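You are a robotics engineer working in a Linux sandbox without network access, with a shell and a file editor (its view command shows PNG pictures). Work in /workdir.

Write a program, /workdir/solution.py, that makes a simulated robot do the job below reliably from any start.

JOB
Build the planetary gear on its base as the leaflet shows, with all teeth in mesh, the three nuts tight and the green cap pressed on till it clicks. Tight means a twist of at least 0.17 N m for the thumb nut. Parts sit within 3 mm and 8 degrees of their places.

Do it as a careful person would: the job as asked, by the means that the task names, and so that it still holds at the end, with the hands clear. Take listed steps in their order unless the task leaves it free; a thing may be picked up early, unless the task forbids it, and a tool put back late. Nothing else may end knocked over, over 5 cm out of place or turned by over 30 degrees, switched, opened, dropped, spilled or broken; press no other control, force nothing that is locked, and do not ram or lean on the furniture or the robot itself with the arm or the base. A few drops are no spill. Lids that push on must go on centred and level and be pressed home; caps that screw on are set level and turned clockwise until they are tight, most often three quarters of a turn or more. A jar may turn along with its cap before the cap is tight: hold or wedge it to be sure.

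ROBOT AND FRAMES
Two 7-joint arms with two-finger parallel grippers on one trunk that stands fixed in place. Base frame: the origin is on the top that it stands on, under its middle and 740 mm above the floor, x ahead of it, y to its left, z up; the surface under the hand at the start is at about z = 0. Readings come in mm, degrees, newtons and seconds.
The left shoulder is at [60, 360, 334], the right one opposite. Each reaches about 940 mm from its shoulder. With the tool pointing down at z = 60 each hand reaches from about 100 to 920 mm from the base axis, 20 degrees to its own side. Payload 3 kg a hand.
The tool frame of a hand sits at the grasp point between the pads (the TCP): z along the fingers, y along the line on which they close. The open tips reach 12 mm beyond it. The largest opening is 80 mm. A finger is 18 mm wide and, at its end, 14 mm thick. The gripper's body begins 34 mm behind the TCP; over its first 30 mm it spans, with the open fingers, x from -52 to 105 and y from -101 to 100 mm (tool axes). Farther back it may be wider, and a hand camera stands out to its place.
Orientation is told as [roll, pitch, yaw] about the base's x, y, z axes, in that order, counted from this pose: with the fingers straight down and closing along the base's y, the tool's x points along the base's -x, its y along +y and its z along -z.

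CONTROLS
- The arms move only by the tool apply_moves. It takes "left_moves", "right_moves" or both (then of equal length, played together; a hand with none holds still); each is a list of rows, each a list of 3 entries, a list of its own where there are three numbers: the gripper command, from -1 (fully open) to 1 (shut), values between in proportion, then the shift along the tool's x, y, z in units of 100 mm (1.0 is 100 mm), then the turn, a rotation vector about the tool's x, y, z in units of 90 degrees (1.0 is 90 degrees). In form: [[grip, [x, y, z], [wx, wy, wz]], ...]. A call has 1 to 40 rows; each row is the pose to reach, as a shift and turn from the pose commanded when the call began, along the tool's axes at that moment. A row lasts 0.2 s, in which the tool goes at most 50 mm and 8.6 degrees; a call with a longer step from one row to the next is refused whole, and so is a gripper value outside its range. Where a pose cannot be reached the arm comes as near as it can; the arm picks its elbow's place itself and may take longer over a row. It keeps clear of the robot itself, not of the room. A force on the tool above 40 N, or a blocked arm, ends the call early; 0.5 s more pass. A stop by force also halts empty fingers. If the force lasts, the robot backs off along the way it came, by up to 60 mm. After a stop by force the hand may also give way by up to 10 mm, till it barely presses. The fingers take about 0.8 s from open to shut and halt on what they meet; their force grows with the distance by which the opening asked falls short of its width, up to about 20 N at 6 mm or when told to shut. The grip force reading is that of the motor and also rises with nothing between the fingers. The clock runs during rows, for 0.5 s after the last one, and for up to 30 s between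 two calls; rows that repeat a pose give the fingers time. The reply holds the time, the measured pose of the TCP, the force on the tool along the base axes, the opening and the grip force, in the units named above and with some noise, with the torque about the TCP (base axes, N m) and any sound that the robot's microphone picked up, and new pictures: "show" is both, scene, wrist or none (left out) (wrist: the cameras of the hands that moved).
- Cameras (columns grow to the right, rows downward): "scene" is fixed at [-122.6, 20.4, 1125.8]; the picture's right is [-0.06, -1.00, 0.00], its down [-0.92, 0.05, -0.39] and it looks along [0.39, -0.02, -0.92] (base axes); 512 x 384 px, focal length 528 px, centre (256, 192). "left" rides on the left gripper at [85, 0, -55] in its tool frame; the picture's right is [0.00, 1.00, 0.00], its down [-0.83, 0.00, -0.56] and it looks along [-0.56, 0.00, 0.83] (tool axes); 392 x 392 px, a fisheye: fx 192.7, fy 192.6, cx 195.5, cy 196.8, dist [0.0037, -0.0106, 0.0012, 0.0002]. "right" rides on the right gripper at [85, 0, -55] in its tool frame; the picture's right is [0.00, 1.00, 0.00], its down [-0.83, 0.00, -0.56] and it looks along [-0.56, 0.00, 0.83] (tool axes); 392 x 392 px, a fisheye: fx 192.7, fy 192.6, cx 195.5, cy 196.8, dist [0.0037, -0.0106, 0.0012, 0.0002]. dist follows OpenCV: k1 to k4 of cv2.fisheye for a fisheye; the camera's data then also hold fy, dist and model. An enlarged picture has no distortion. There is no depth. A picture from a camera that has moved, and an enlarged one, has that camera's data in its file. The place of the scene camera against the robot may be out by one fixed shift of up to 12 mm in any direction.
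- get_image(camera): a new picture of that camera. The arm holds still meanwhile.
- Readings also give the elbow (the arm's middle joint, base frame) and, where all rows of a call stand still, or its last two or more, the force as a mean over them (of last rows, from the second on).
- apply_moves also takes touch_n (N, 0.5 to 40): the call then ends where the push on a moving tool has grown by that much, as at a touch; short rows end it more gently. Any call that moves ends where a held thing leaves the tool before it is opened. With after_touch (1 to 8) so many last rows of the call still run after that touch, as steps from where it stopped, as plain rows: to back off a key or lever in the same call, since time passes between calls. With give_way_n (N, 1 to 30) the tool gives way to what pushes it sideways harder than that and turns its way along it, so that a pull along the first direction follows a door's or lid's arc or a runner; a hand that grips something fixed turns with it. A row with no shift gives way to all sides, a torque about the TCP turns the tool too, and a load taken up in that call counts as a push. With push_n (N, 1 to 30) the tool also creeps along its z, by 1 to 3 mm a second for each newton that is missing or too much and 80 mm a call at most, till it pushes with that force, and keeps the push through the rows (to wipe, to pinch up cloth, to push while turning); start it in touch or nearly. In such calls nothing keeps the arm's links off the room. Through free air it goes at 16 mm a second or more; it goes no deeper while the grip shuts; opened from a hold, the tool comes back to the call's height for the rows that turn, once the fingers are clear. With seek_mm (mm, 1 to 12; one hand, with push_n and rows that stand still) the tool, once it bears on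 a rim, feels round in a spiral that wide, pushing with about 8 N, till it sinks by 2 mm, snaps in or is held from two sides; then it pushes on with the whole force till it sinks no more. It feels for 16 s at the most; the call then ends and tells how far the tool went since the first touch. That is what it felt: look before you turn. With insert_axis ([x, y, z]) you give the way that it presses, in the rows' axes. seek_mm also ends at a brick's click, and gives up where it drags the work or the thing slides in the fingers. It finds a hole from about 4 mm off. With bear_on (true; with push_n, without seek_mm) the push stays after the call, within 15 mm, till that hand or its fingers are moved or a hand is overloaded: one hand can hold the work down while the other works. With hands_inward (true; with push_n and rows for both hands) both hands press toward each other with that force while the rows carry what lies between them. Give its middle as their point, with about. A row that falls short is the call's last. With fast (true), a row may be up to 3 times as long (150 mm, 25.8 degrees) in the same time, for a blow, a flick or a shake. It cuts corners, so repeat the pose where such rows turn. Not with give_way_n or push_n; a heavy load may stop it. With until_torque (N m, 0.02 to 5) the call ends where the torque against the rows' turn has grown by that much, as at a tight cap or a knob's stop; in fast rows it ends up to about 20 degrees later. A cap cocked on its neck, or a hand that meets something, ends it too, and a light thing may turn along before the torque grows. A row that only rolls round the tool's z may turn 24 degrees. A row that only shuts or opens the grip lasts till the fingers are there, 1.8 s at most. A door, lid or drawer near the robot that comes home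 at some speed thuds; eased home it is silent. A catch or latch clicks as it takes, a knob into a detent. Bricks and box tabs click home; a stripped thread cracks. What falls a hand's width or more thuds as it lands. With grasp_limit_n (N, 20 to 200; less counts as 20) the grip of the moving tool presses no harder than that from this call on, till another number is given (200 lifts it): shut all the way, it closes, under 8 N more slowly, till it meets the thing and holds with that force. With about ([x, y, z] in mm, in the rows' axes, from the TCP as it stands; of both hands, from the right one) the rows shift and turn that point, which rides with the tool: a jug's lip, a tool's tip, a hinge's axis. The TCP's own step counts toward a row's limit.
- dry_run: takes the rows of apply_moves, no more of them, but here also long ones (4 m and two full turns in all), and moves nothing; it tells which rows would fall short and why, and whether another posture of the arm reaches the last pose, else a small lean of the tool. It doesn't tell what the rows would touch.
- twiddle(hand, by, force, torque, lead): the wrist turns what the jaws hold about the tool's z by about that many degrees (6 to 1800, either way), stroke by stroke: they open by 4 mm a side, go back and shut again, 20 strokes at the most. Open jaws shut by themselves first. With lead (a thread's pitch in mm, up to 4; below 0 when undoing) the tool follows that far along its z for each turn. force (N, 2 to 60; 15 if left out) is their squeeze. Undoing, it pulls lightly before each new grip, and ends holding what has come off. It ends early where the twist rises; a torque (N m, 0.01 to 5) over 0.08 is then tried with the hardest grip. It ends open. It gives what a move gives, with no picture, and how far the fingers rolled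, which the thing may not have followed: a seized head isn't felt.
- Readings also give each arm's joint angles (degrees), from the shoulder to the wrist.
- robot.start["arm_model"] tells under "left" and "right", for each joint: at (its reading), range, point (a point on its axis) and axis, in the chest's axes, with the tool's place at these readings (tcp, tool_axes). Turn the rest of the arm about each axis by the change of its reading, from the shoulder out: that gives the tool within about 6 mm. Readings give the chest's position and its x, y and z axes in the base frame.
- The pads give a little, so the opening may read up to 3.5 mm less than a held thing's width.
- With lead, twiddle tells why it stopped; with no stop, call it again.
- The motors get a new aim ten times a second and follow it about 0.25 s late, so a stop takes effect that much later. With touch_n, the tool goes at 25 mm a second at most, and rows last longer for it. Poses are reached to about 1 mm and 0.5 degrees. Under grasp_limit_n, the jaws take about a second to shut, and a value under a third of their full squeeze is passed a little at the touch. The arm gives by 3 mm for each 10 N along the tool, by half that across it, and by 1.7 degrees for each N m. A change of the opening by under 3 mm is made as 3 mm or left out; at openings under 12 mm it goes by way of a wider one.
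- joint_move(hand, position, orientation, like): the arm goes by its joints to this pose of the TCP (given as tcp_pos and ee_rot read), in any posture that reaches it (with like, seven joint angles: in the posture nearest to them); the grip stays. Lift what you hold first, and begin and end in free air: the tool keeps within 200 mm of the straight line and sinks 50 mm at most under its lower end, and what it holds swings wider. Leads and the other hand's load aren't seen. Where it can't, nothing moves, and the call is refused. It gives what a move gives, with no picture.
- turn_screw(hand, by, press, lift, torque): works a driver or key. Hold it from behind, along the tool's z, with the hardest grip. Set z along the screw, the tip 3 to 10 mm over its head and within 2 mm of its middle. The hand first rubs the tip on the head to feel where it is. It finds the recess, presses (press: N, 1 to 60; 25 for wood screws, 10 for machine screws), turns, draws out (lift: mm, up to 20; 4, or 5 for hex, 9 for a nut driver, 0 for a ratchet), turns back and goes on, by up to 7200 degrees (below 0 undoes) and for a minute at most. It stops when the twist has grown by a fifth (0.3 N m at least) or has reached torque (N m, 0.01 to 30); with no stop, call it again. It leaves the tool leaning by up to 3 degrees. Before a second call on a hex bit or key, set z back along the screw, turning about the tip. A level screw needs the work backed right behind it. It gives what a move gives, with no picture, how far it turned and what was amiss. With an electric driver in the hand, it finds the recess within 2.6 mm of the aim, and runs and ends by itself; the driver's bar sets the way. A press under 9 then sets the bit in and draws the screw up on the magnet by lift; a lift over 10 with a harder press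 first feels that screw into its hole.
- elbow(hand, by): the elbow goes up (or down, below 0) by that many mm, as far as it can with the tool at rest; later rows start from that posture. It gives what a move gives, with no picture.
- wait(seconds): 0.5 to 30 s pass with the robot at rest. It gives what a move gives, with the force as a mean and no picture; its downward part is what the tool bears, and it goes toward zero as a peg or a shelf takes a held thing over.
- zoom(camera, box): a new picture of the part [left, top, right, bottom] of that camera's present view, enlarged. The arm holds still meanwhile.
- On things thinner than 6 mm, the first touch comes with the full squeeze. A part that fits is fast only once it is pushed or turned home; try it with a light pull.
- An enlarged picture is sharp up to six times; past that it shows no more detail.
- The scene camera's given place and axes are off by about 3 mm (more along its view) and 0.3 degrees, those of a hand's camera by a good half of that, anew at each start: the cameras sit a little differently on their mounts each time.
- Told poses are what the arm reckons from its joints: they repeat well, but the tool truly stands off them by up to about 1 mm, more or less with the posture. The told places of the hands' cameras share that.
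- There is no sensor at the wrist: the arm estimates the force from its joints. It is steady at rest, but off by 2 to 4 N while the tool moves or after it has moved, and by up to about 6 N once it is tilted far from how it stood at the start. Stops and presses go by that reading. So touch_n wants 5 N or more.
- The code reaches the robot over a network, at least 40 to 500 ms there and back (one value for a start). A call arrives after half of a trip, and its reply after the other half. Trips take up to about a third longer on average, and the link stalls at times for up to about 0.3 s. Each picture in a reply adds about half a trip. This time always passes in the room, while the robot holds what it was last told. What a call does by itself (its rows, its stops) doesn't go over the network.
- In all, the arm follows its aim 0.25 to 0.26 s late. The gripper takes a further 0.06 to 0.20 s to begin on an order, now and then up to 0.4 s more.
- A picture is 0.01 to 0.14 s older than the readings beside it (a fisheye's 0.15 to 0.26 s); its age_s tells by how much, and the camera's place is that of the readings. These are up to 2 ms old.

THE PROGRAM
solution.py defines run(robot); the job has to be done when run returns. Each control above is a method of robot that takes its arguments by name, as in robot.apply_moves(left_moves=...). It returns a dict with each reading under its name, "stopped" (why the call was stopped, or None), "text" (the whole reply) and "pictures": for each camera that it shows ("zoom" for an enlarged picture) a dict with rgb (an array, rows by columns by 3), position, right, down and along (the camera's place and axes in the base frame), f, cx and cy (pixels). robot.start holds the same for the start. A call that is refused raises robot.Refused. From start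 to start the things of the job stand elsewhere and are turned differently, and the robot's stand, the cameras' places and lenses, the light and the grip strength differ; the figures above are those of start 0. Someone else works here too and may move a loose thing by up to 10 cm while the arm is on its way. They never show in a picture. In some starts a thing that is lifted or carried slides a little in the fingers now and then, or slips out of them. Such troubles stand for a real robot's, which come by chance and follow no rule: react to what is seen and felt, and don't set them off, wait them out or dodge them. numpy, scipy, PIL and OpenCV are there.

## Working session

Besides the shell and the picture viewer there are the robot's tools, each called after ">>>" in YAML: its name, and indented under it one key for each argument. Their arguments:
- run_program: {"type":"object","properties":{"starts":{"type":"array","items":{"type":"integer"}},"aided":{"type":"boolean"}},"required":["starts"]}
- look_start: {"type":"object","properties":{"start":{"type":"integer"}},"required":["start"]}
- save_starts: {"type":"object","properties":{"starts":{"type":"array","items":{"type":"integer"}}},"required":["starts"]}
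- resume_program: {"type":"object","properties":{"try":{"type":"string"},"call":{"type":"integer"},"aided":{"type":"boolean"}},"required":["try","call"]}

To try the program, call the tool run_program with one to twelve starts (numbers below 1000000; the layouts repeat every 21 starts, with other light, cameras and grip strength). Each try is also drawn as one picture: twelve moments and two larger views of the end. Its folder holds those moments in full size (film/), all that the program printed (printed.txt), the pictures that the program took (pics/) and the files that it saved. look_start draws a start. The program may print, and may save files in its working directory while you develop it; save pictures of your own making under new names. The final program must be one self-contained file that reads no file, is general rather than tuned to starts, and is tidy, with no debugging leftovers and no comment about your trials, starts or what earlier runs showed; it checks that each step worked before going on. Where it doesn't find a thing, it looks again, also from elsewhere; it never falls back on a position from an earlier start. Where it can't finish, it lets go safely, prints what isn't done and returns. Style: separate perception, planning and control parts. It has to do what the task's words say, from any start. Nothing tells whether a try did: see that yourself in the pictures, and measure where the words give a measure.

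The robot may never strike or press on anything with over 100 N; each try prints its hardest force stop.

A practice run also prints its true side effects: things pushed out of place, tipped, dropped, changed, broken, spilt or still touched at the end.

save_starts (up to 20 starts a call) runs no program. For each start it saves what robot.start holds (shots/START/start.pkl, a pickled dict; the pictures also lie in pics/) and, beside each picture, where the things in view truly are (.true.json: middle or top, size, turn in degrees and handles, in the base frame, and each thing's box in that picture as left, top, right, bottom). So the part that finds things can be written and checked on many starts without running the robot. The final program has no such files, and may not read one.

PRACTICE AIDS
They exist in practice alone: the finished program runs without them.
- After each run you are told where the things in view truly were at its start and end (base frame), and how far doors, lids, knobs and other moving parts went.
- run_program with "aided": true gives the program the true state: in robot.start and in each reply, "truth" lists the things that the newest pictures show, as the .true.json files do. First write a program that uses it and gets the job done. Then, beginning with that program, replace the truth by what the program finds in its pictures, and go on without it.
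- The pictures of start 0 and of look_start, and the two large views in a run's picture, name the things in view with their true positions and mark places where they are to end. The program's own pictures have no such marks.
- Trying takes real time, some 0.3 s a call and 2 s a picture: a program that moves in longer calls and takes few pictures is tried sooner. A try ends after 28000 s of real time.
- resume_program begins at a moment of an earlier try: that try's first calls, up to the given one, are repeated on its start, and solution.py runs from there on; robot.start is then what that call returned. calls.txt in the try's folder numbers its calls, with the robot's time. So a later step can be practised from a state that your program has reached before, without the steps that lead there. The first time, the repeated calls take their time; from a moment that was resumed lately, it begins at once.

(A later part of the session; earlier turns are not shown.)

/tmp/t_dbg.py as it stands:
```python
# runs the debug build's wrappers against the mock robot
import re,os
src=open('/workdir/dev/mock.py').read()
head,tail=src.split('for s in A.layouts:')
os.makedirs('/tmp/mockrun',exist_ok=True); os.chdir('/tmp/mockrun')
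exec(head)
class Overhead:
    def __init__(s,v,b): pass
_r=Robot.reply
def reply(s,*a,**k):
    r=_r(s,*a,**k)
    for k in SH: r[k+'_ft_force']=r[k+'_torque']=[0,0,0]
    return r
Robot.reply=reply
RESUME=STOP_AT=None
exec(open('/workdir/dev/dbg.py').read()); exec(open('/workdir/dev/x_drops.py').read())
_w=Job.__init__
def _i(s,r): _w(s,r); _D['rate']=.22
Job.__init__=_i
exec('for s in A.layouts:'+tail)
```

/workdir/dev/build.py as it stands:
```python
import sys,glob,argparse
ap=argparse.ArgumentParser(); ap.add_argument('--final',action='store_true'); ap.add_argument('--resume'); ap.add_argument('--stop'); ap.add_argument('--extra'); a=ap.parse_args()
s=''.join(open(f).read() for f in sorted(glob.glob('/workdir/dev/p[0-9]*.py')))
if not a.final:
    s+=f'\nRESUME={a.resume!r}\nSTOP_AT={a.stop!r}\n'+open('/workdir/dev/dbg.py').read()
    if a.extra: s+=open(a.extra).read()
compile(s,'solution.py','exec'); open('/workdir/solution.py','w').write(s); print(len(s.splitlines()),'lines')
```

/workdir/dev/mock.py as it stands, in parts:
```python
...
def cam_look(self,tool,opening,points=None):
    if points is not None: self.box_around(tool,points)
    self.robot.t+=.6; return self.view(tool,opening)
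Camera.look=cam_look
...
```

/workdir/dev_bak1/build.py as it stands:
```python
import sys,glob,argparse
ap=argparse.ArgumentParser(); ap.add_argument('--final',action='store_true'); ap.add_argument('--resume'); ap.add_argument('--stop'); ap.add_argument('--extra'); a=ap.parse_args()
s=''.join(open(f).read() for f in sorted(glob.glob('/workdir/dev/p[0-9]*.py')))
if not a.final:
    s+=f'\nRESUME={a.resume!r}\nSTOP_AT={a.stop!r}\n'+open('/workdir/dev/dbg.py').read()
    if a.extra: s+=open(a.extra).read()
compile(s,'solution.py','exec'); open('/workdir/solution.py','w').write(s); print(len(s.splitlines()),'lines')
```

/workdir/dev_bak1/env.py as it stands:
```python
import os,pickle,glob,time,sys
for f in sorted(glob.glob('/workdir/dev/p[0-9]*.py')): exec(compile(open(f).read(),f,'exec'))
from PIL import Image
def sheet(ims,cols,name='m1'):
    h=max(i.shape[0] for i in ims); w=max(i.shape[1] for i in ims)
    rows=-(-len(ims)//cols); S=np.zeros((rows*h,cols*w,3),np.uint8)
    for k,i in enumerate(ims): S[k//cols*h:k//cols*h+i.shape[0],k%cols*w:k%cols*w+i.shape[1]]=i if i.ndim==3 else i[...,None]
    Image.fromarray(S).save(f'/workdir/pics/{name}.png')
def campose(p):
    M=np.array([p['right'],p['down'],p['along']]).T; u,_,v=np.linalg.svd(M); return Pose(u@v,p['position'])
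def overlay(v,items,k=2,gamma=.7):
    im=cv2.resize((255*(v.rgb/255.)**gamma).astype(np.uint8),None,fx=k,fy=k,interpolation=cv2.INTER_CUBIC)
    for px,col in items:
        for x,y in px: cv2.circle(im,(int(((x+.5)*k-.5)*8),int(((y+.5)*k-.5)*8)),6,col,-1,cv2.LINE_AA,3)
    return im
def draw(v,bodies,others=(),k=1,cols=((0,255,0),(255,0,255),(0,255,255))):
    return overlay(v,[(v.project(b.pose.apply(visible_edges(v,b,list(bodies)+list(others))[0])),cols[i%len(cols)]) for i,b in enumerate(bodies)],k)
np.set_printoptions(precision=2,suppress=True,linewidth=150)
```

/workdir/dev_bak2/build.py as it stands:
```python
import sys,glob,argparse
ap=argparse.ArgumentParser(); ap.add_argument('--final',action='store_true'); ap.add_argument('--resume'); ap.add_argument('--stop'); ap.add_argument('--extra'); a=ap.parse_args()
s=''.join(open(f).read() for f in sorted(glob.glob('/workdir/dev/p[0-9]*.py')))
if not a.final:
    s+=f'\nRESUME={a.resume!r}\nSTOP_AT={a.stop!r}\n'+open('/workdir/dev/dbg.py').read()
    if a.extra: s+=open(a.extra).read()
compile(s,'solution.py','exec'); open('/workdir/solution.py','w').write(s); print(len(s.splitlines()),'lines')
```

```bash
cd /workdir/dev; sed -i 's/self.robot.t+=.6/R.t+=.6/' mock.py; (timeout 500 python3 /tmp/t_dbg.py 13 > /tmp/m1.txt 2>&1); cat /tmp/m1.txt; grep "DROP\|HUNT" /tmp/mockrun/log.txt | cut -c1-220 | head -20
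```

```text
[0 0] == layout 13
[113 200] Trouble: dropped for practice.
[194 334] Trouble: dropped for practice.
[261 448] Trouble: dropped for practice.
[294 518] Trouble: dropped for practice.
[407 716] Trouble: dropped for practice.
[492 860] Trouble: dropped for practice.
[718 1373] Trouble: dropped for practice.
[758 1444] The gear is built.
[758 1444]    sim 1444s calls 552 cpu 61 worst (-20.0, 'cap', array([387., 191.,  50.])) ['relay planet', 'relay ring', 'relay ring', 'relay ring', 'relay planet', 'relay planet', 'relay planet']
[0 0] DROP RATE 0.0
[113 200] DROP planet from [304. 239.   0.] released at [295.13 126.17  52.32] speed [ -0. -95. 180.]
[123 222] HUNT planet 70.0 support 0.80 cpu 0 middle [295.13 126.17  37.75] [295.13 126.17  28.75] yaw -7.6 tilt 0.0 moved [ 0.    0.   28.75] TRUTH []
[129 233] HUNT planet 6.0 support 0.80 cpu 0 middle [295.13 126.17  37.75] [295.13 126.17  28.75] yaw -7.6 tilt 0.0 moved [0. 0. 0.] TRUTH []
[194 334] DROP sun from [489. 273.   0.] released at [465.64 196.95  30.  ] speed [ -84. -181.    0.]
[202 348] HUNT sun 70.0 support 0.80 cpu 0 middle [465.64 196.95  40.7 ] [465.64 196.95  28.25] yaw 11.6 tilt 0.0 moved [ 0.    0.   28.25] TRUTH []
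[208 359] HUNT sun 6.0 support 0.80 cpu 0 middle [465.64 196.95  40.7 ] [465.64 196.95  28.25] yaw 11.6 tilt 0.0 moved [0. 0. 0.] TRUTH []
[261 448] DROP ring from [137. 187.   0.] released at [137. 187.  30.] speed [50.  3.  0.]
[273 477] HUNT ring 25.0 support 0.80 cpu 0 middle [137.  187.   12.5] [137. 187.   0.] yaw 30.0 tilt 0.0 moved [0. 0. 0.] TRUTH []
[279 488] HUNT ring 6.0 support 0.80 cpu 0 middle [137.  187.   12.5] [137. 187.   0.] yaw 30.0 tilt 0.0 moved [0. 0. 0.] TRUTH []
[294 518] DROP ring from [137. 187.   0.] released at [137. 187.  30.] speed [50.  3.  0.]
[306 547] HUNT ring 25.0 support 0.80 cpu 0 middle [137.  187.   12.5] [137. 187.   0.] yaw 30.0 tilt 0.0 moved [0. 0. 0.] TRUTH []
[312 559] HUNT ring 6.0 support 0.80 cpu 0 middle [137.  187.   12.5] [137. 187.   0.] yaw 30.0 tilt 0.0 moved [0. 0. 0.] TRUTH []
[407 716] DROP planet from [ 340.   -526.66    0.  ] released at [ 367.62 -496.05   38.  ] speed [122. 176.   0.]
[415 730] HUNT planet 70.0 support 0.80 cpu 0 middle [ 367.62 -496.05   62.75] [ 367.62 -496.05   53.75] yaw -42.4 tilt 0.0 moved [ 0.    0.   53.75] TRUTH []
[421 742] HUNT planet 6.0 support 0.80 cpu 0 middle [ 367.62 -496.05   62.75] [ 367.62 -496.05   53.75] yaw -42.4 tilt 0.0 moved [0. 0. 0.] TRUTH []
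[492 860] DROP sun from [ 417. -483.    0.] released at [ 422.46 -470.05   30.  ] speed [ 49. 132.   0.]
[500 874] HUNT sun 70.0 support 0.80 cpu 0 middle [ 422.46 -470.05   65.7 ] [ 422.46 -470.05   53.25] yaw -29.2 tilt 0.0 moved [ 0.    0.   53.25] TRUTH []
[506 886] HUNT sun 6.0 support 0.80 cpu 0 middle [ 422.46 -470.05   65.7 ] [ 422.46 -470.05   53.25] yaw -29.2 tilt 0.0 moved [0. 0. 0.] TRUTH []
[718 1373] DROP cap from [462. 473.   0.] released at [386.6 190.5  30. ] speed [ -65. -189.   29.]
```

```bash
cd /workdir/dev; python3 build.py --extra x_drops.py; rm -rf /workdir/dev_bak3; cp -r /workdir/dev /workdir/dev_bak3
```

```text
2233 lines
```

>>> run_program:
  starts: [44,45,47,48,49,53,54,56,57,58,59,61]
  aided: true

```text
start 44: the simulator could not run this start; take another

start 45: the simulator could not run this start; take another

start 47: the simulator could not run this start; take another

start 48: the program ran to its end; ended at 1219 s after 796 calls; force stops 0; side effects: none; picture: runs/018_start48/film.png
truly, at the start (base frame, mm): bronze bush middle [466.0, 318.0, 5.0], turned -79.0 degrees; planet carrier middle [407.0, 193.0, 11.0], turned -101.0 degrees; ring gear middle [232.0, 217.0, 13.0], turned -101.0 degrees; planet gear middle [211.0, 378.0, 9.0], turned -116.0 degrees; planet gear middle [288.0, 352.0, 9.0], turned -75.0 degrees; planet gear middle [342.0, 447.0, 9.0], turned -103.0 degrees; sun gear middle [388.0, 285.0, 12.0], turned -73.0 degrees; planet carrier middle [346.0, -186.0, 11.0], turned -73.0 degrees; ring gear middle [182.0, -206.0, 13.0], turned -68.0 degrees; planet gear middle [377.0, -334.0, 9.0], turned -91.0 degrees; sun gear middle [384.0, -507.0, 12.0], turned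 -115.0 degrees; top bridge middle [530.0, -312.0, 8.0], turned -96.0 degrees; white handwheel middle [542.0, 370.0, 14.0], turned -95.0 degrees; thumb nut middle [424.0, 43.0, 7.0], turned -75.0 degrees; thumb nut middle [383.0, 362.0, 7.0], turned -82.0 degrees; thumb nut middle [532.0, -428.0, 7.0], turned -61.0 degrees
truly, at the end (base frame, mm): planet carrier middle [288.0, -11.0, 59.0], turned -95.0 degrees; ring gear middle [304.0, -10.0, 27.0], turned -90.0 degrees; planet gear middle [317.0, 17.0, 63.0], turned -88.0 degrees; planet gear middle [260.0, -10.0, 38.0], turned -136.0 degrees; planet gear middle [314.0, 20.0, 38.0], turned -130.0 degrees; sun gear middle [297.0, -12.0, 41.0], turned -94.0 degrees; ring gear middle [304.0, -10.0, 52.0], turned -90.0 degrees; planet gear middle [327.0, 133.0, 9.0], turned -90.0 degrees; planet gear middle [313.0, -42.0, 38.0], turned -74.0 degrees; planet gear middle [261.0, -9.0, 63.0], turned 16.0 degrees; sun gear middle [384.0, -507.0, 12.0], turned -115.0 degrees; top bridge middle [530.0, -312.0, 8.0], turned -96.0 degrees; white handwheel middle [542.0, 370.0, 14.0], turned -95.0 degrees; thumb nut middle [424.0, 43.0, 7.0], turned -75.0 degrees; thumb nut middle [383.0, 362.0, 7.0], turned -82.0 degrees; thumb nut middle [532.0, -428.0, 7.0], turned -61.0 degrees
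[89 133] Trouble: the right arm was stopped: stopped in row 2 (right hand): the held thing left the tool; the commanded pose is now the measured one.
[213 333] Trouble: the planet has slid too far in the fingers.
[331 503] Trouble: the right arm was stopped: stopped in row 9 (right hand): the held thing left the tool; the commanded pose is now the measured one.
[412 621] Trouble: the planet has slid too far in the fingers.
[452 686] Trouble: the planet has slid too far in the fingers.
[485 738] Trouble: the planet has slid too far in the fingers.
[600 903] Trouble: the right arm was stopped: stopped in row 8 (right hand): the held thing left the tool; the commanded pose is now the measured one.
[644 980] Trouble: the right arm was stopped: stopped in row 12 (right hand): the held thing left the tool; the commanded pose is now the measured one.
[718 1091] Trouble: the planet 2c does not go into its place.
[758 1152] Trouble: the planet has slid too far in the fingers.
[791 1207] Trouble: the planet has slid too far in the fingers.
[794 1212] Trouble while withdrawing: the left arm was stopped: stopped in row 12 (left hand): the held thing left the tool; the commanded pose is now the measured one.
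[796 1218] Not done: stopped because the planet has slid too far in the fingers; not built in: planet 2c, sun 2, bridge, nut a, nut b, nut c, wheel, cap.

start 49: the simulator could not run this start; take another

start 53: the simulator could not run this start; take another

start 54: the simulator could not run this start; take another

start 56: the simulator could not run this start; take another

start 57: the simulator could not run this start; take another

start 58: the simulator could not run this start; take another

start 59: the simulator could not run this start; take another

start 61: the simulator could not run this start; take another
```

```bash
cd /workdir; grep "DROP\|HUNT\|PRINT\|FILL\|HELD\|PLAN\|LOWER" runs/018_start48/log.txt | cut -c1-260
```

```text
[0 0] DROP RATE 0.0
[9 23] === FILL ['bush'] WALL 2.2 cpu 11
[14 33] PLAN bush left cost 6.2 lean 0.0 tilt 0>0 [465.51 318.88  14.2 ] [408.  -6.  14.   6.] -> [294.8  -10.35  27.85] [439. -58.  28.  58.]
[19 37] PLAN bush left cost 6.2 lean 0.0 tilt 0>0 [465.78 318.64  14.2 ] [408.  -6.  14.   6.] -> [294.8  -10.35  27.85] [439. -58.  28.  58.]
[26 48]    HELD bush 0.93  shift [ 0.04  0.03 -0.6 ] turn [ 0.02 -0.01 -0.  ]
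[30 54] LOWER short 0.12 off [-0.12  0.28  0.12]
[35 59] === FILL ['carrier 1'] WALL 4.5 cpu 12
[40 67] PLAN carrier 1 right cost 3.8 lean 0.0 tilt 0>0 [ 348.26 -201.2    23.  ] [329.  29.  23.  49.] -> [286.33 -25.38  46.27] [404.  56.  46.   4.]
[45 72] PLAN carrier 1 right cost 3.7 lean 0.0 tilt 0>0 [ 350.42 -200.66   23.  ] [331.  29.  23.  48.] -> [286.33 -25.38  46.27] [404.  56.  46.   4.]
[52 84]    HELD carrier 0.83  shift [ 0.    0.2  -0.92] turn [ 0.19 -0.49 -0.22]
[55 89] LOWER short 4.02 off [-0.18  0.29  4.02]
[58 91]    HELD carrier 0.83  shift [ 0.03  0.2  -0.91] turn [ 0.2  -0.42 -0.2 ]
[61 96] LOWER short 1.56 off [-0.    0.37  1.56]
[66 101] === FILL ['ring 1'] WALL 6.1 cpu 14
[68 101] PLAN ring 1 right cost 10.7 lean 0 tilt 0>0 [207.14 161.52  27.  ] [542.  74.  27. -89.] -> [289.79 -69.18  40.81] [371.  52.  41. -57.]
[73 105] PLAN ring 1 right cost 10.8 lean 0 tilt 0>0 [206.3  161.42  27.  ] [542.  74.  27. -90.] -> [289.79 -69.18  40.81] [371.  52.  41. -57.]
[80 117]    HELD ring 0.75  shift [ 0.46 -0.33  0.4 ] turn [-0.12 -0.   -0.73]
[84 126] LOWER short 5.49 off [0.12 0.19 5.49]
[87 130]    HELD ring 0.73 SLID shift [ 0.34 -0.56  6.68] turn [ 0.2  -0.45 -0.62]
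PRINT Trouble: the right arm was stopped: stopped in row 2 (right hand): the held thing left the tool; the commanded pose is now the measured one.
[99 146] HUNT ring 70.0 support 0.77 cpu 29 middle [295.14  -9.85  26.18] [295.14  -9.85  13.68] yaw -0.1 tilt 0.0 moved [ 0.11  0.37 13.68] TRUTH [([304.0, -10.0, 27.0], [147.0, 150.0, 25.0], -90.0, 0)]
[107 184] HUNT ring 6.0 support 0.78 cpu 9 middle [294.78  -9.83  26.18] [294.78  -9.83  13.68] yaw -0.0 tilt 0.0 moved [-0.35  0.03  0.  ] TRUTH [([304.0, -10.0, 27.0], [147.0, 150.0, 25.0], -90.0, 0)]
[107 184] === FILL ['ring 1'] WALL 10.5 cpu 56
[109 184] PLAN ring 1 right cost 11.6 lean 0 tilt 0>0 [246.28 -43.77  40.68] [367.  59.  41.  65.] -> [246.59 -44.53  40.68] [367.  59.  41.  66.]
[114 197] PLAN ring 1 right cost 11.6 lean 0 tilt 0>0 [246.61 -43.26  40.68] [368.  59.  41.  65.] -> [246.59 -44.53  40.68] [367.  59.  41.  66.]
[120 208]    HELD ring 0.74  shift [0.27 0.31 0.27] turn [-0.17 -0.19  0.18]
[124 217] LOWER short 0.54 off [ 0.1  -0.19  0.54]
[129 222] === FILL ['planet 1a', 'planet 1b', 'planet 1c'] WALL 12.1 cpu 59
[131 222] PLAN planet 1c right cost 5.7 lean 0.0 tilt 0>0 [ 375.71 -334.5    24.3 ] [317.   5.  24.  35.] -> [313.33 -40.21  53.19] [408.  52.  53.   4.]
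[136 227] PLAN planet 1c right cost 5.6 lean 0.0 tilt 0>0 [ 377.11 -334.56   24.3 ] [318.   5.  24.  35.] -> [313.33 -40.21  53.19] [408.  52.  53.   4.]
[143 239]    HELD planet 0.95  shift [ 0.18 -0.08  0.01] turn [ 0.13 -0.03 -0.28]
[147 244] LOWER short 0.69 off [0.15 0.07 0.69]
[152 250] === FILL ['planet 1a', 'planet 1b'] WALL 13.6 cpu 60
[157 259] PLAN planet 1a left cost 7.4 lean 0.0 tilt 0>0 [339.87 446.63  24.3 ] [293.  17.  24. -37.] -> [312.26  22.23  52.48] [422. -53.  52.  -2.]
[162 263] PLAN planet 1a left cost 7.3 lean 0.0 tilt 0>0 [341.19 447.52  24.3 ] [294.  17.  24. -41.] -> [312.26  22.23  52.48] [422. -53.  52.  -2.]
[169 275]    HELD planet 0.93  shift [-0.19  0.03 -0.39] turn [  0.12   0.1  -12.84]
[173 281] LOWER short 0.47 off [-0.57 -0.16  0.47]
[178 287] === FILL ['planet 1b'] WALL 15.8 cpu 62
[180 287] PLAN relay planet left cost 8.0 lean 28 tilt 0>0 [286.59 352.55  27.12] [227.  -2.  27.  -3.] -> [380.07 450.03  27.12] [332.  16.  27.  -3.]
[184 293] PLAN relay planet left cost 7.9 lean 28 tilt 0>0 [288.16 352.47  27.12] [228.  -2.  27.  -3.] -> [380.07 450.03  27.12] [332.  16.  27.  -3.]
[192 309] === FILL ['planet 1b'] WALL 16.6 cpu 65
[194 309] PLAN planet 1b left cost 5.0 lean 0.0 tilt 0>0 [380.   450.01  24.3 ] [332.  16.  24. -43.] -> [259.14 -11.01  52.92] [421. -62.  53.  16.]
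[199 312] PLAN planet 1b left cost 5.0 lean 0.0 tilt 0>0 [381.41 450.32  24.3 ] [334.  16.  24. -43.] -> [259.14 -11.01  52.92] [421. -62.  53.  16.]
[206 324]    HELD planet 0.93  shift [ 0.77 -0.06 -0.22] turn [ 0.   -0.01 -3.43]
[210 330] LOWER short 7.84 off [ 0.74 -0.33  7.84]
[213 333]    HELD planet 0.90 SLID shift [ 2.37 -0.53 -0.43] turn [ 1.57  5.9  -5.4 ]
PRINT Trouble: the planet has slid too far in the fingers.
[224 356] === FILL ['planet 1b'] WALL 18.9 cpu 75
[229 373] PLAN planet 1b left cost 4.9 lean 0.0 tilt 0>0 [319.43 149.41  24.3 ] [334. -39.  24. -31.] -> [259.46  -9.4   53.41] [420. -62.  53.   7.]
[234 378] PLAN planet 1b left cost 4.9 lean 0.0 tilt 0>0 [320.08 150.72  24.3 ] [334. -39.  24. -34.] -> [259.46  -9.4   53.41] [420. -62.  53.   7.]
[241 389]    HELD planet 0.93  shift [-0.06 -0.06 -0.35] turn [ 0.12  0.07 -0.33]
[245 395] LOWER short 0.62 off [ 0.39 -0.2   0.62]
[250 400] === FILL ['sun 1'] WALL 19.9 cpu 77
[252 400] PLAN sun 1 left cost 4.2 lean 0.0 tilt 0>0 [386.2  284.51  32.8 ] [335. -13.  33.  -2.] -> [295.21 -10.21  60.96] [439. -58.  61.  28.]
[257 404] PLAN sun 1 left cost 4.2 lean 0.0 tilt 0>0 [387.58 285.36  32.8 ] [336. -13.  33.  -0.] -> [295.21 -10.21  60.96] [439. -58.  61.  28.]
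[264 416]    HELD sun 0.86  shift [-0.09  0.13  0.04] turn [ 0.01 -0.03 -0.14]
[268 422] LOWER short 0.73 off [-0.06 -0.03  0.73]
[273 427] === FILL ['carrier 2'] WALL 21.5 cpu 78
[275 427] PLAN carrier 2 left cost 3.1 lean 0.0 tilt 0>0 [431.61 187.11  23.  ] [410. -25.  23.  13.] -> [313.18  -9.69  71.15] [448. -56.  71.  56.]
[280 430] PLAN carrier 2 left cost 3.0 lean 0.0 tilt 0>0 [433.38 188.13  23.  ] [411. -25.  23.  14.] -> [313.18  -9.69  71.15] [448. -56.  71.  56.]
[287 442]    HELD carrier 0.94  shift [ 0.35  0.05 -1.39] turn [0.16 0.42 0.11]
[290 447] LOWER short 0.43 off [ 0.69 -0.22  0.43]
[295 452] === FILL ['ring 2'] WALL 22.9 cpu 80
[297 452] PLAN ring 2 left cost 11.3 lean 0 tilt 0>0 [ 216.65 -169.79   27.  ] [552. -74.  27.  29.] -> [348.71  15.33  66.44] [450. -50.  66. -15.]
[302 456] PLAN ring 2 left cost 12.9 lean 0 tilt 0>0 [ 214.48 -165.65   27.  ] [548. -74.  27.  31.] -> [348.71  15.33  66.44] [450. -50.  66. -15.]
[309 468]    HELD ring 0.75  shift [-1.57  0.36 -0.  ] turn [ 0.01  0.02 -1.19]
[313 476] LOWER short -0.34 off [ 0.63 -0.03 -0.34]
[318 480] === FILL ['planet 2a', 'planet 2b', 'planet 2c'] WALL 24.9 cpu 84
[322 488] PLAN relay planet right cost 9.5 lean 44 tilt 0>0 [ 227.36 -464.34   27.18] [197. -32.  27.   7.] -> [ 381.85 -429.53   27.18] [329. -12.  27.   7.]
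[326 494] PLAN relay planet right cost 9.7 lean 44 tilt 0>0 [ 220.04 -463.32   27.18] [190. -33.  27.   4.] -> [ 381.84 -429.61   27.18] [329. -12.  27.   4.]
PRINT Trouble: the right arm was stopped: stopped in row 9 (right hand): the held thing left the tool; the commanded pose is now the measured one.
[341 515] HUNT planet 70.0 support 0.84 cpu 18 middle [ 278.36 -462.26    9.  ] [ 278.36 -462.26    0.  ] yaw 14.8 tilt 0.0 moved [-2.91 -1.27  0.  ] TRUTH [([205.0, -366.0, 9.0], [41.0, 41.0, 18.0], -112.0, 0), ([279.0, -462.0, 9.0], [41.0, 41.0, 18.0], -45.0
[349 542] HUNT planet 6.0 support 0.92 cpu 3 middle [ 278.71 -461.92    9.  ] [ 278.71 -461.92    0.  ] yaw 14.7 tilt 0.0 moved [0.35 0.34 0.  ] TRUTH [([205.0, -366.0, 9.0], [41.0, 41.0, 18.0], -112.0, 0), ([279.0, -462.0, 9.0], [41.0, 41.0, 18.0], -45.0, 0)]
[349 542] === FILL ['planet 2a', 'planet 2b', 'planet 2c'] WALL 28.4 cpu 107
[351 542] PLAN relay planet right cost 7.1 lean 28 tilt 0>0 [ 278.77 -461.95   27.12] [241. -25.  27.  -0.] -> [ 380.07 -429.38   27.12] [328. -12.  27.  -0.]
[355 552] PLAN relay planet right cost 7.1 lean 28 tilt 0>0 [ 278.64 -461.59   27.12] [241. -25.  27.  -0.] -> [ 380.07 -429.38   27.12] [328. -12.  27.  -0.]
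[363 567] === FILL ['planet 2a', 'planet 2b', 'planet 2c'] WALL 29.3 cpu 110
[365 567] PLAN planet 2c right cost 5.1 lean 0.0 tilt 0>0 [ 380.   -429.36   24.3 ] [327. -12.  24.  30.] -> [315.24 -41.6   78.14] [408.  51.  78. -16.]
[370 570] PLAN planet 2c right cost 5.1 lean 0.0 tilt 0>0 [ 380.17 -429.71   24.3 ] [328. -12.  24.  29.] -> [315.24 -41.6   78.14] [408.  51.  78. -16.]
[377 582]    HELD planet 0.94 SLID shift [0.24 0.06 0.13] turn [ -0.16   0.   -14.55]
[381 589] LOWER short 8.39 off [-0.05  0.28  8.39]
[384 591]    HELD planet 0.96  shift [ 0.08 -0.11 -0.06] turn [0.32 0.06 0.81]
[388 597] LOWER short 9.78 off [ 0.22 -0.06  9.78]
[391 599]    HELD planet 0.91  shift [ 0.1  -0.13 -0.23] turn [ 0.47 -0.09  0.2 ]
[395 604] LOWER short 9.95 off [0.19 0.18 9.95]
[398 606]    HELD planet 0.92  shift [ 0.11 -0.11 -0.3 ] turn [ 0.46 -0.11  0.11]
[402 612] LOWER short 9.8 off [0.28 0.51 9.8 ]
[405 614]    HELD planet 0.86  shift [ 0.15 -0.06 -0.37] turn [ 0.42 -0.08 -0.29]
[409 620] LOWER short 9.24 off [0.5  0.75 9.24]
[412 621]    HELD planet 0.90 SLID shift [-0.04 -0.9  -0.44] turn [ 3.6  -0.83  1.86]
PRINT Trouble: the planet has slid too far in the fingers.
[423 644] === FILL ['planet 2a', 'planet 2b', 'planet 2c'] WALL 33.7 cpu 122
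[426 655] PLAN planet 2a right cost 4.9 lean 0.0 tilt 0>0 [ 318.56 -149.77   24.3 ] [333.  39.  24.  51.] -> [312.9   20.    78.39] [456.  56.  78.  15.]
[431 659] PLAN planet 2a right cost 4.9 lean 0.0 tilt 0>0 [ 319.63 -149.42   24.3 ] [334.  39.  24.  53.] -> [312.9   20.    78.39] [456.  56.  78.  15.]
[438 670]    HELD planet 0.94  shift [ 0.55  0.09 -0.02] turn [-0.   -0.02  0.59]
[442 676] LOWER short 7.4 off [-0.3  0.2  7.4]
[445 678]    HELD planet 0.93 SLID shift [-1.14 -0.07 -0.42] turn [ 0.21 -7.3   3.67]
[449 684] LOWER short 10.17 off [-0.22  0.36 10.17]
[452 686]    HELD planet 0.95 SLID shift [-1.02 -0.29 -0.16] turn [ 0.79 -4.19  1.13]
PRINT Trouble: the planet has slid too far in the fingers.
[463 706] === FILL ['planet 2a', 'planet 2b', 'planet 2c'] WALL 36.1 cpu 132
[466 716] PLAN planet 2c right cost 4.8 lean 0.0 tilt 0>0 [ 402.04 -188.14   24.3 ] [383.  27.  24.  23.] -> [316.64 -39.1   77.71] [411.  51.  78.  10.]
[471 719] PLAN planet 2c right cost 4.8 lean 0.0 tilt 0>0 [ 400.65 -190.13   24.3 ] [381.  27.  24.  24.] -> [316.64 -39.1   77.71] [411.  51.  78. -10.]
[478 730]    HELD planet 0.94  shift [ 0.69  0.01 -0.24] turn [-0.07  0.02  0.04]
[482 736] LOWER short 8.8 off [-0.13  0.29  8.8 ]
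[485 738]    HELD planet 0.92 SLID shift [ 1.12 -0.97 -0.96] turn [3.67 0.6  0.8 ]
PRINT Trouble: the planet has slid too far in the fingers.
[496 759] === FILL ['planet 2a', 'planet 2b', 'planet 2c'] WALL 37.5 cpu 141
[499 769] PLAN planet 2b right cost 4.9 lean 0.0 tilt 0>0 [ 318.56 -148.67   24.3 ] [334.  39.  24.  51.] -> [261.21 -11.65  79.14] [402.  60.  79.  39.]
[504 773] PLAN planet 2b right cost 4.8 lean 0.0 tilt 0>0 [ 319.71 -149.46   24.3 ] [334.  39.  24.  49.] -> [261.21 -11.65  79.14] [402.  60.  79.  29.]
[511 784]    HELD planet 0.94  shift [ 0.12  0.04 -0.25] turn [ 0.01  0.01 -0.02]
[515 790] LOWER short 0.71 off [0.69 0.77 0.71]
[520 795] === FILL ['planet 2a', 'planet 2c'] WALL 38.9 cpu 144
[525 805] PLAN relay planet left cost 12.5 lean 51 tilt 0>0 [212.48 378.83  26.85] [154.   7.  27.  -2.] -> [383.6  430.52  26.85] [331.  12.  27.  -2.]
[529 810] PLAN relay planet left cost 12.4 lean 51 tilt 0>0 [214.6  378.64  26.85] [156.   7.  27.  -2.] -> [383.61 430.51  26.85] [331.  12.  27.  -2.]
[537 825] === FILL ['planet 2a', 'planet 2c'] WALL 40.0 cpu 146
[539 825] PLAN planet 2a left cost 5.1 lean 0.0 tilt 0>0 [380.   429.87  24.3 ] [328.  12.  24. -52.] -> [314.34  22.37  78.15] [423. -53.  78.  15.]
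[544 830] PLAN planet 2a left cost 5.1 lean 0.0 tilt 0>0 [379.35 429.84  24.3 ] [327.  12.  24. -49.] -> [314.34  22.37  78.15] [423. -53.  78.  15.]
[551 842]    HELD planet 0.92  shift [ 0.01  0.01 -0.67] turn [-0.    0.02 -1.53]
[555 847] LOWER short 10.14 off [ 0.54  0.19 10.14]
[558 849]    HELD planet 0.92  shift [ 0.04  0.11 -0.7 ] turn [-0.38  0.15 -1.1 ]
[562 855] LOWER short 10.16 off [ 0.54 -0.61 10.16]
[565 857]    HELD planet 0.91  shift [ 0.15  0.18 -0.86] turn [-0.39  0.25 -0.96]
[568 862] LOWER short 14.24 off [ 0.39 -0.31 14.24]
[571 863]    HELD planet 0.92  shift [ 0.01  0.1  -0.68] turn [-0.39  0.25 -0.84]
[575 869] LOWER short 9.45 off [0.47 0.21 9.45]
[578 871]    HELD planet 0.94  shift [ 0.02  0.07 -0.72] turn [-0.38  0.24 -0.65]
[582 877] LOWER short 0.99 off [ 0.31 -0.24  0.99]
[587 882] === FILL ['planet 2c'] WALL 43.9 cpu 152
[591 890] PLAN relay planet right cost 13.3 lean 51 tilt 0>0 [ 208.71 -367.24   26.85] [149.  -3.  27.  -2.] -> [ 383.66 -328.73   26.85] [325.   6.  27.  -2.]
[595 894] PLAN relay planet right cost 13.5 lean 51 tilt 0>0 [ 208.66 -366.32   26.85] [149.  -2.  27.  -9.] -> [ 383.55 -389.84   26.85] [325.  -5.  27.  -9.]
PRINT Trouble: the right arm was stopped: stopped in row 8 (right hand): the held thing left the tool; the commanded pose is now the measured one.
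[610 916] HUNT planet 70.0 support 0.73 cpu 17 middle [ 220.54 -352.93    9.  ] [ 220.54 -352.93    0.  ] yaw -4.1 tilt 0.0 moved [-7.26 14.63 -0.  ] TRUTH [([221.0, -353.0, 9.0], [41.0, 41.0, 18.0], -124.0, 0)]
[618 941] HUNT planet 6.0 support 0.86 cpu 3 middle [ 220.22 -353.11    9.  ] [ 220.22 -353.11    0.  ] yaw -4.1 tilt 0.0 moved [-0.32 -0.18  0.  ] TRUTH [([221.0, -353.0, 9.0], [41.0, 41.0, 18.0], -124.0, 0)]
[618 941] === FILL ['planet 2c'] WALL 47.3 cpu 173
[620 941] PLAN relay planet right cost 12.1 lean 51 tilt 0>0 [ 223.87 -353.37   26.85] [164.   2.  27.  -6.] -> [ 383.66 -329.     26.85] [325.   5.  27.  -6.]
[624 950] PLAN relay planet right cost 12.1 lean 51 tilt 0>0 [ 224.42 -353.23   26.85] [165.   2.  27.  -7.] -> [ 383.66 -329.02   26.85] [325.   5.  27.  -7.]
[632 965] === FILL ['planet 2c'] WALL 47.8 cpu 174
[634 965] PLAN planet 2c right cost 5.4 lean 0.0 tilt 0>0 [ 380.   -328.94   24.3 ] [322.   6.  24.  33.] -> [315.97 -40.2   78.23] [410.  51.  78.   3.]
[639 970] PLAN planet 2c right cost 5.4 lean 0.0 tilt 0>0 [ 379.38 -329.47   24.3 ] [321.   5.  24.  28.] -> [315.97 -40.2   78.23] [410.  51.  78.  -7.]
PRINT Trouble: the right arm was stopped: stopped in row 12 (right hand): the held thing left the tool; the commanded pose is now the measured one.
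[654 992] HUNT planet 70.0 support 0.77 cpu 16 middle [ 335.25 -123.24    9.  ] [ 335.25 -123.24    0.  ] yaw -1.8 tilt 0.0 moved [-1.97  6.11  0.  ] TRUTH [([335.0, -123.0, 9.0], [41.0, 41.0, 18.0], -122.0, 0), ([314.0, -41.0, 38.0], [41.0, 41.0, 18.0], -79.0
[662 1017] HUNT planet 6.0 support 0.96 cpu 4 middle [ 335.09 -123.38    9.  ] [ 335.09 -123.38    0.  ] yaw -1.7 tilt 0.0 moved [-0.16 -0.14  0.  ] TRUTH [([335.0, -123.0, 9.0], [41.0, 41.0, 18.0], -122.0, 0), ([314.0, -41.0, 38.0], [41.0, 41.0, 18.0], -79.0,
[662 1017] === FILL ['planet 2c'] WALL 51.0 cpu 196
[666 1028] PLAN planet 2c left cost 8.8 lean 0.0 tilt 0>0 [ 335.09 -123.38   24.3 ] [556. -60.  24. -31.] -> [315.97 -40.2   78.05] [475. -57.  78. -18.]
[671 1035] PLAN planet 2c left cost 8.2 lean 0.0 tilt 0>0 [ 335.82 -122.97   24.3 ] [556. -60.  24. -31.] -> [315.97 -40.2   78.05] [475. -57.  78. -18.]
[678 1046]    HELD planet 0.93  shift [ 0.21 -0.06 -0.6 ] turn [ 0.02  0.03 -0.23]
[682 1052] LOWER short 9.73 off [ 0.37 -0.22  9.73]
[685 1054]    HELD planet 0.96  shift [-0.02 -0.01 -0.47] turn [ 0.04 -0.31 -1.88]
[689 1059] LOWER short 9.76 off [0.11 0.06 9.76]
[692 1061]    HELD planet 0.96  shift [-0.04 -0.03 -0.19] turn [ 0.03 -0.25 -4.51]
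[696 1067] LOWER short 9.65 off [ 0.3  -0.32  9.65]
[699 1069]    HELD planet 0.94  shift [-0.05 -0.01 -0.16] turn [ 0.09 -0.2  -4.85]
[703 1075] LOWER short 9.18 off [ 0.6  -0.39  9.18]
[706 1077]    HELD planet 0.95  shift [ 0.03 -0.02 -0.28] turn [ 0.07 -0.3  -5.02]
[710 1082] LOWER short 10.38 off [ 0.71 -0.15 10.38]
[713 1084]    HELD planet 0.94  shift [ 0.05 -0.01 -0.3 ] turn [ 0.06 -0.26 -5.24]
[717 1090] LOWER short 9.69 off [ 0.17 -0.54  9.69]
PRINT Trouble: the planet 2c does not go into its place.
[729 1112] === FILL ['planet 2c'] WALL 56.2 cpu 208
[732 1121] PLAN planet 2c left cost 4.8 lean 0.0 tilt 0>0 [358.3  128.33  24.3 ] [378. -38.  24. -47.] -> [313.31 -43.52  77.9 ] [476. -58.  78. -22.]
[737 1125] PLAN planet 2c left cost 4.9 lean 0.0 tilt 0>0 [360.52 131.92  24.3 ] [377. -37.  24. -45.] -> [313.31 -43.52  77.9 ] [476. -58.  78. -32.]
[744 1137]    HELD planet 0.86  shift [-0.09  0.04 -0.6 ] turn [-0.01  0.04 -0.02]
[748 1142] LOWER short 10.45 off [-0.24  0.02 10.45]
[751 1144]    HELD planet 0.93  shift [-0.18  0.08 -0.57] turn [-0.07 -0.28 -0.51]
[755 1150] LOWER short 9.22 off [0.45 0.57 9.22]
[758 1152]    HELD planet 0.88 SLID shift [-1.25  0.28 -0.74] turn [-0.77 -4.69 -1.38]
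PRINT Trouble: the planet has slid too far in the fingers.
[769 1173] === FILL ['planet 2c'] WALL 58.5 cpu 219
[772 1183] PLAN planet 2c left cost 4.8 lean 0.0 tilt 0>0 [338.9  148.28  24.3 ] [350. -37.  24. -28.] -> [313.72 -43.77  78.17] [477. -58.  78.  -2.]
[777 1187] PLAN planet 2c left cost 4.8 lean 0.0 tilt 0>0 [339.49 150.84  24.3 ] [349. -37.  24. -28.] -> [313.72 -43.77  78.17] [477. -58.  78.  -2.]
[784 1198]    HELD planet 0.93  shift [-0.02  0.01 -0.37] turn [ 0.04  0.01 -9.48]
[788 1204] LOWER short 9.31 off [-0.08  0.02  9.31]
[791 1207]    HELD planet 0.92 SLID shift [-1.36  0.19 -0.37] turn [  0.26  -6.4  -13.82]
PRINT Trouble: the planet has slid too far in the fingers.
PRINT Trouble while withdrawing: the left arm was stopped: stopped in row 12 (left hand): the held thing left the tool; the commanded pose is now the measured one.
PRINT Not done: stopped because the planet has slid too far in the fingers; not built in: planet 2c, sun 2, bridge, nut a, nut b, nut c, wheel, cap.
```

View /workdir/runs/018_start48/film.png

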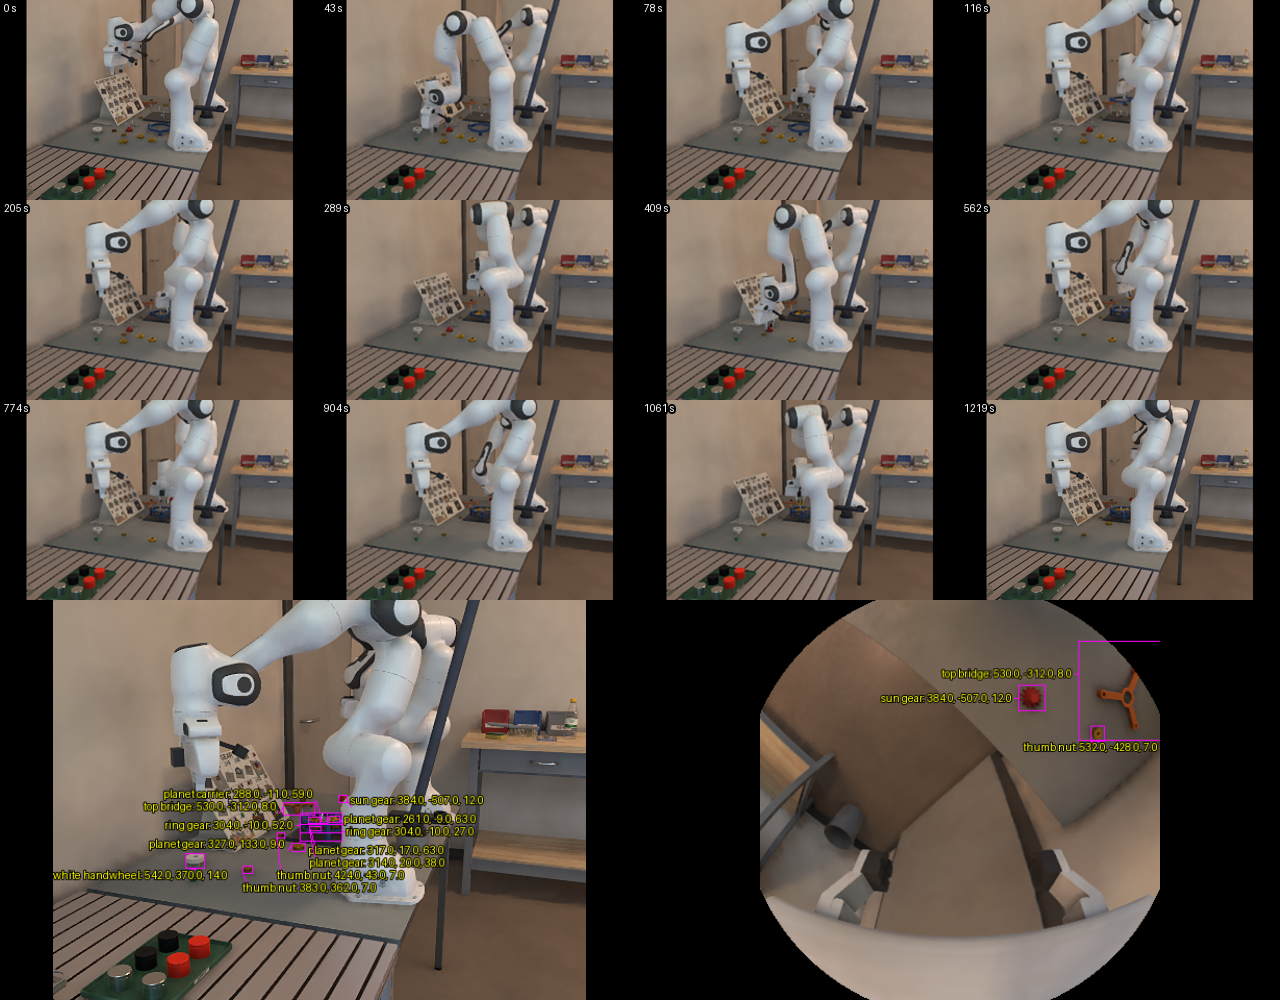

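```bash
cd /workdir/runs; ls -d 018*; ls -la --time-style=full-iso 018_start48 | head -8; ls -lat --time-style=full-iso 018_start48 | head -8; ls -ltr --time-style=full-iso 018_start48 | head -5; for r in 017_start25 017_start29 017_start31 017_start39 016_start13 016_start14 016_start2 016_start3; do echo $r $(ls -ltr --time-style=+%H:%M $r | sed -n 2p | awk '{print $6}') $(ls -lt --time-style=+%H:%M $r | sed -n 2p | awk '{print $6}') $(grep WALL $r/log.txt | head -1 | cut -c1-80)  $(grep WALL $r/log.txt | tail -1| cut -c1-50); done; ps aux | head -20
```

```text
018_start48
total 84056
drwxr-xr-x  4 agent agent   12288 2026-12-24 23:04:50.009821834 +0000 .
drwxr-xr-x 37 agent agent    4096 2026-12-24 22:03:22.913666319 +0000 ..
-rw-r--r--  1 agent agent   84554 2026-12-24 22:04:10.925888597 +0000 L0003_survey.jpg
-rw-r--r--  1 agent agent  461776 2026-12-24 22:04:10.918358701 +0000 L0003_survey.pkl
-rw-r--r--  1 agent agent   61038 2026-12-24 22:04:36.352678743 +0000 L0004_survey.jpg
-rw-r--r--  1 agent agent  461776 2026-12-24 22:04:36.348137920 +0000 L0004_survey.pkl
-rw-r--r--  1 agent agent   53314 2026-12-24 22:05:37.205671983 +0000 L0009_check.jpg
total 84056
drwxr-xr-x  4 agent agent   12288 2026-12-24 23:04:50.009821834 +0000 .
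drwxr-xr-x  2 agent agent    4096 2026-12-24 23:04:49.937821831 +0000 film
-rw-r--r--  1 agent agent  129635 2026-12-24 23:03:44.481819070 +0000 log.txt
-rw-r--r--  1 agent agent    1369 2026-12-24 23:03:44.481819070 +0000 printed.txt
-rw-r--r--  1 agent agent  100813 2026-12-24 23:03:27.330098453 +0000 L0791_held_planet.jpg
-rw-r--r--  1 agent agent  466008 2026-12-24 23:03:27.268577839 +0000 L0791_held_planet.pkl
drwxr-xr-x  2 agent agent   12288 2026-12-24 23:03:26.557561991 +0000 pics
total 84040
-rw-r--r-- 1 agent agent 1282146 1970-01-01 00:00:00.000000000 +0000 film.png
-rw-r--r-- 1 agent agent   17783 1970-01-01 00:00:00.000000000 +0000 calls.txt
-rw-r--r-- 1 agent agent  114524 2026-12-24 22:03:22.919487170 +0000 solution.py
-rw-r--r-- 1 agent agent  461776 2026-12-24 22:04:10.918358701 +0000 L0003_survey.pkl
017_start25 00:00 19:44 [10 26] WALL 2.1 cpu 12 [91 179] WALL 10.7 cpu 47
017_start29 00:00 20:33 [10 26] WALL 2.1 cpu 12 [625 1125] WALL 60.3 cpu 138
017_start31 00:00 19:46 [10 29] WALL 2.4 cpu 15 [505 807] WALL 46.6 cpu 77
017_start39 00:00 20:12 [10 27] WALL 2.3 cpu 11 [657 1193] WALL 59.1 cpu 72
016_start13 00:00 18:44 [0 0] WALL start 10.9 /workdir/runs/016_start13 4669 2 [669 1278] WALL end 62.2
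016_start14 00:00 18:26 [0 0] WALL start 10.9 /workdir/runs/016_start14 4678 2 [0 0] WALL start 10.9 /workdir/runs/016_start14 46
016_start2 00:00 18:02 [0 0] WALL start 21.1 /workdir/runs/016_start2 4695 2 [0 0] WALL start 21.1 /workdir/runs/016_start2 469
016_start3 00:00 18:11 [0 0] WALL start 29.9 /workdir/runs/016_start3 4766 2 [0 0] WALL start 29.9 /workdir/runs/016_start3 476
USER       PID %CPU %MEM    VSZ   RSS TTY      STAT START   TIME COMMAND
root         1  0.2  0.3  67024 14032 ?        S<Ll 10:40   1:30 /process_api --firecracker-init --addr 0.0.0.0:2024 --max-ws-buffer-size 32768 --block-local-connections --log-vsock-port 5002 --control-vsock-port 5001 --listen-vsock-port 2024 --tcp-readiness-only --auth-required
root         2  0.0  0.0      0     0 ?        S    10:40   0:00 [kthreadd]
root         3  0.0  0.0      0     0 ?        S    10:40   0:00 [pool_workqueue_release]
root         4  0.0  0.0      0     0 ?        I<   10:40   0:00 [kworker/R-rcu_gp]
root         5  0.0  0.0      0     0 ?        I<   10:40   0:00 [kworker/R-sync_wq]
root         6  0.0  0.0      0     0 ?        I<   10:40   0:00 [kworker/R-kvfree_rcu_reclaim]
root         7  0.0  0.0      0     0 ?        I<   10:40   0:00 [kworker/R-slub_flushwq]
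root         8  0.0  0.0      0     0 ?        I<   10:40   0:00 [kworker/R-netns]
root        10  0.0  0.0      0     0 ?        I<   10:40   0:00 [kworker/0:0H-kblockd]
root        13  0.0  0.0      0     0 ?        I<   10:40   0:00 [kworker/R-mm_percpu_wq]
root        14  0.0  0.0      0     0 ?        S    10:40   0:00 [ksoftirqd/0]
root        15  0.0  0.0      0     0 ?        I    10:40   0:02 [rcu_preempt]
root        16  0.0  0.0      0     0 ?        S    10:40   0:00 [rcu_exp_par_gp_kthread_worker/0]
root        17  0.0  0.0      0     0 ?        S    10:40   0:00 [rcu_exp_gp_kthread_worker]
root        18  0.0  0.0      0     0 ?        S    10:40   0:00 [migration/0]
root        19  0.0  0.0      0     0 ?        I<   10:40   0:00 [kworker/R-vmap_drain]
root        20  0.0  0.0      0     0 ?        I<   10:40   0:00 [kworker/R-vmap_drain_helpers]
root        21  0.0  0.0      0     0 ?        S    10:40   0:00 [cpuhp/0]
root        22  0.0  0.0      0     0 ?        S    10:40   0:00 [cpuhp/1]
```

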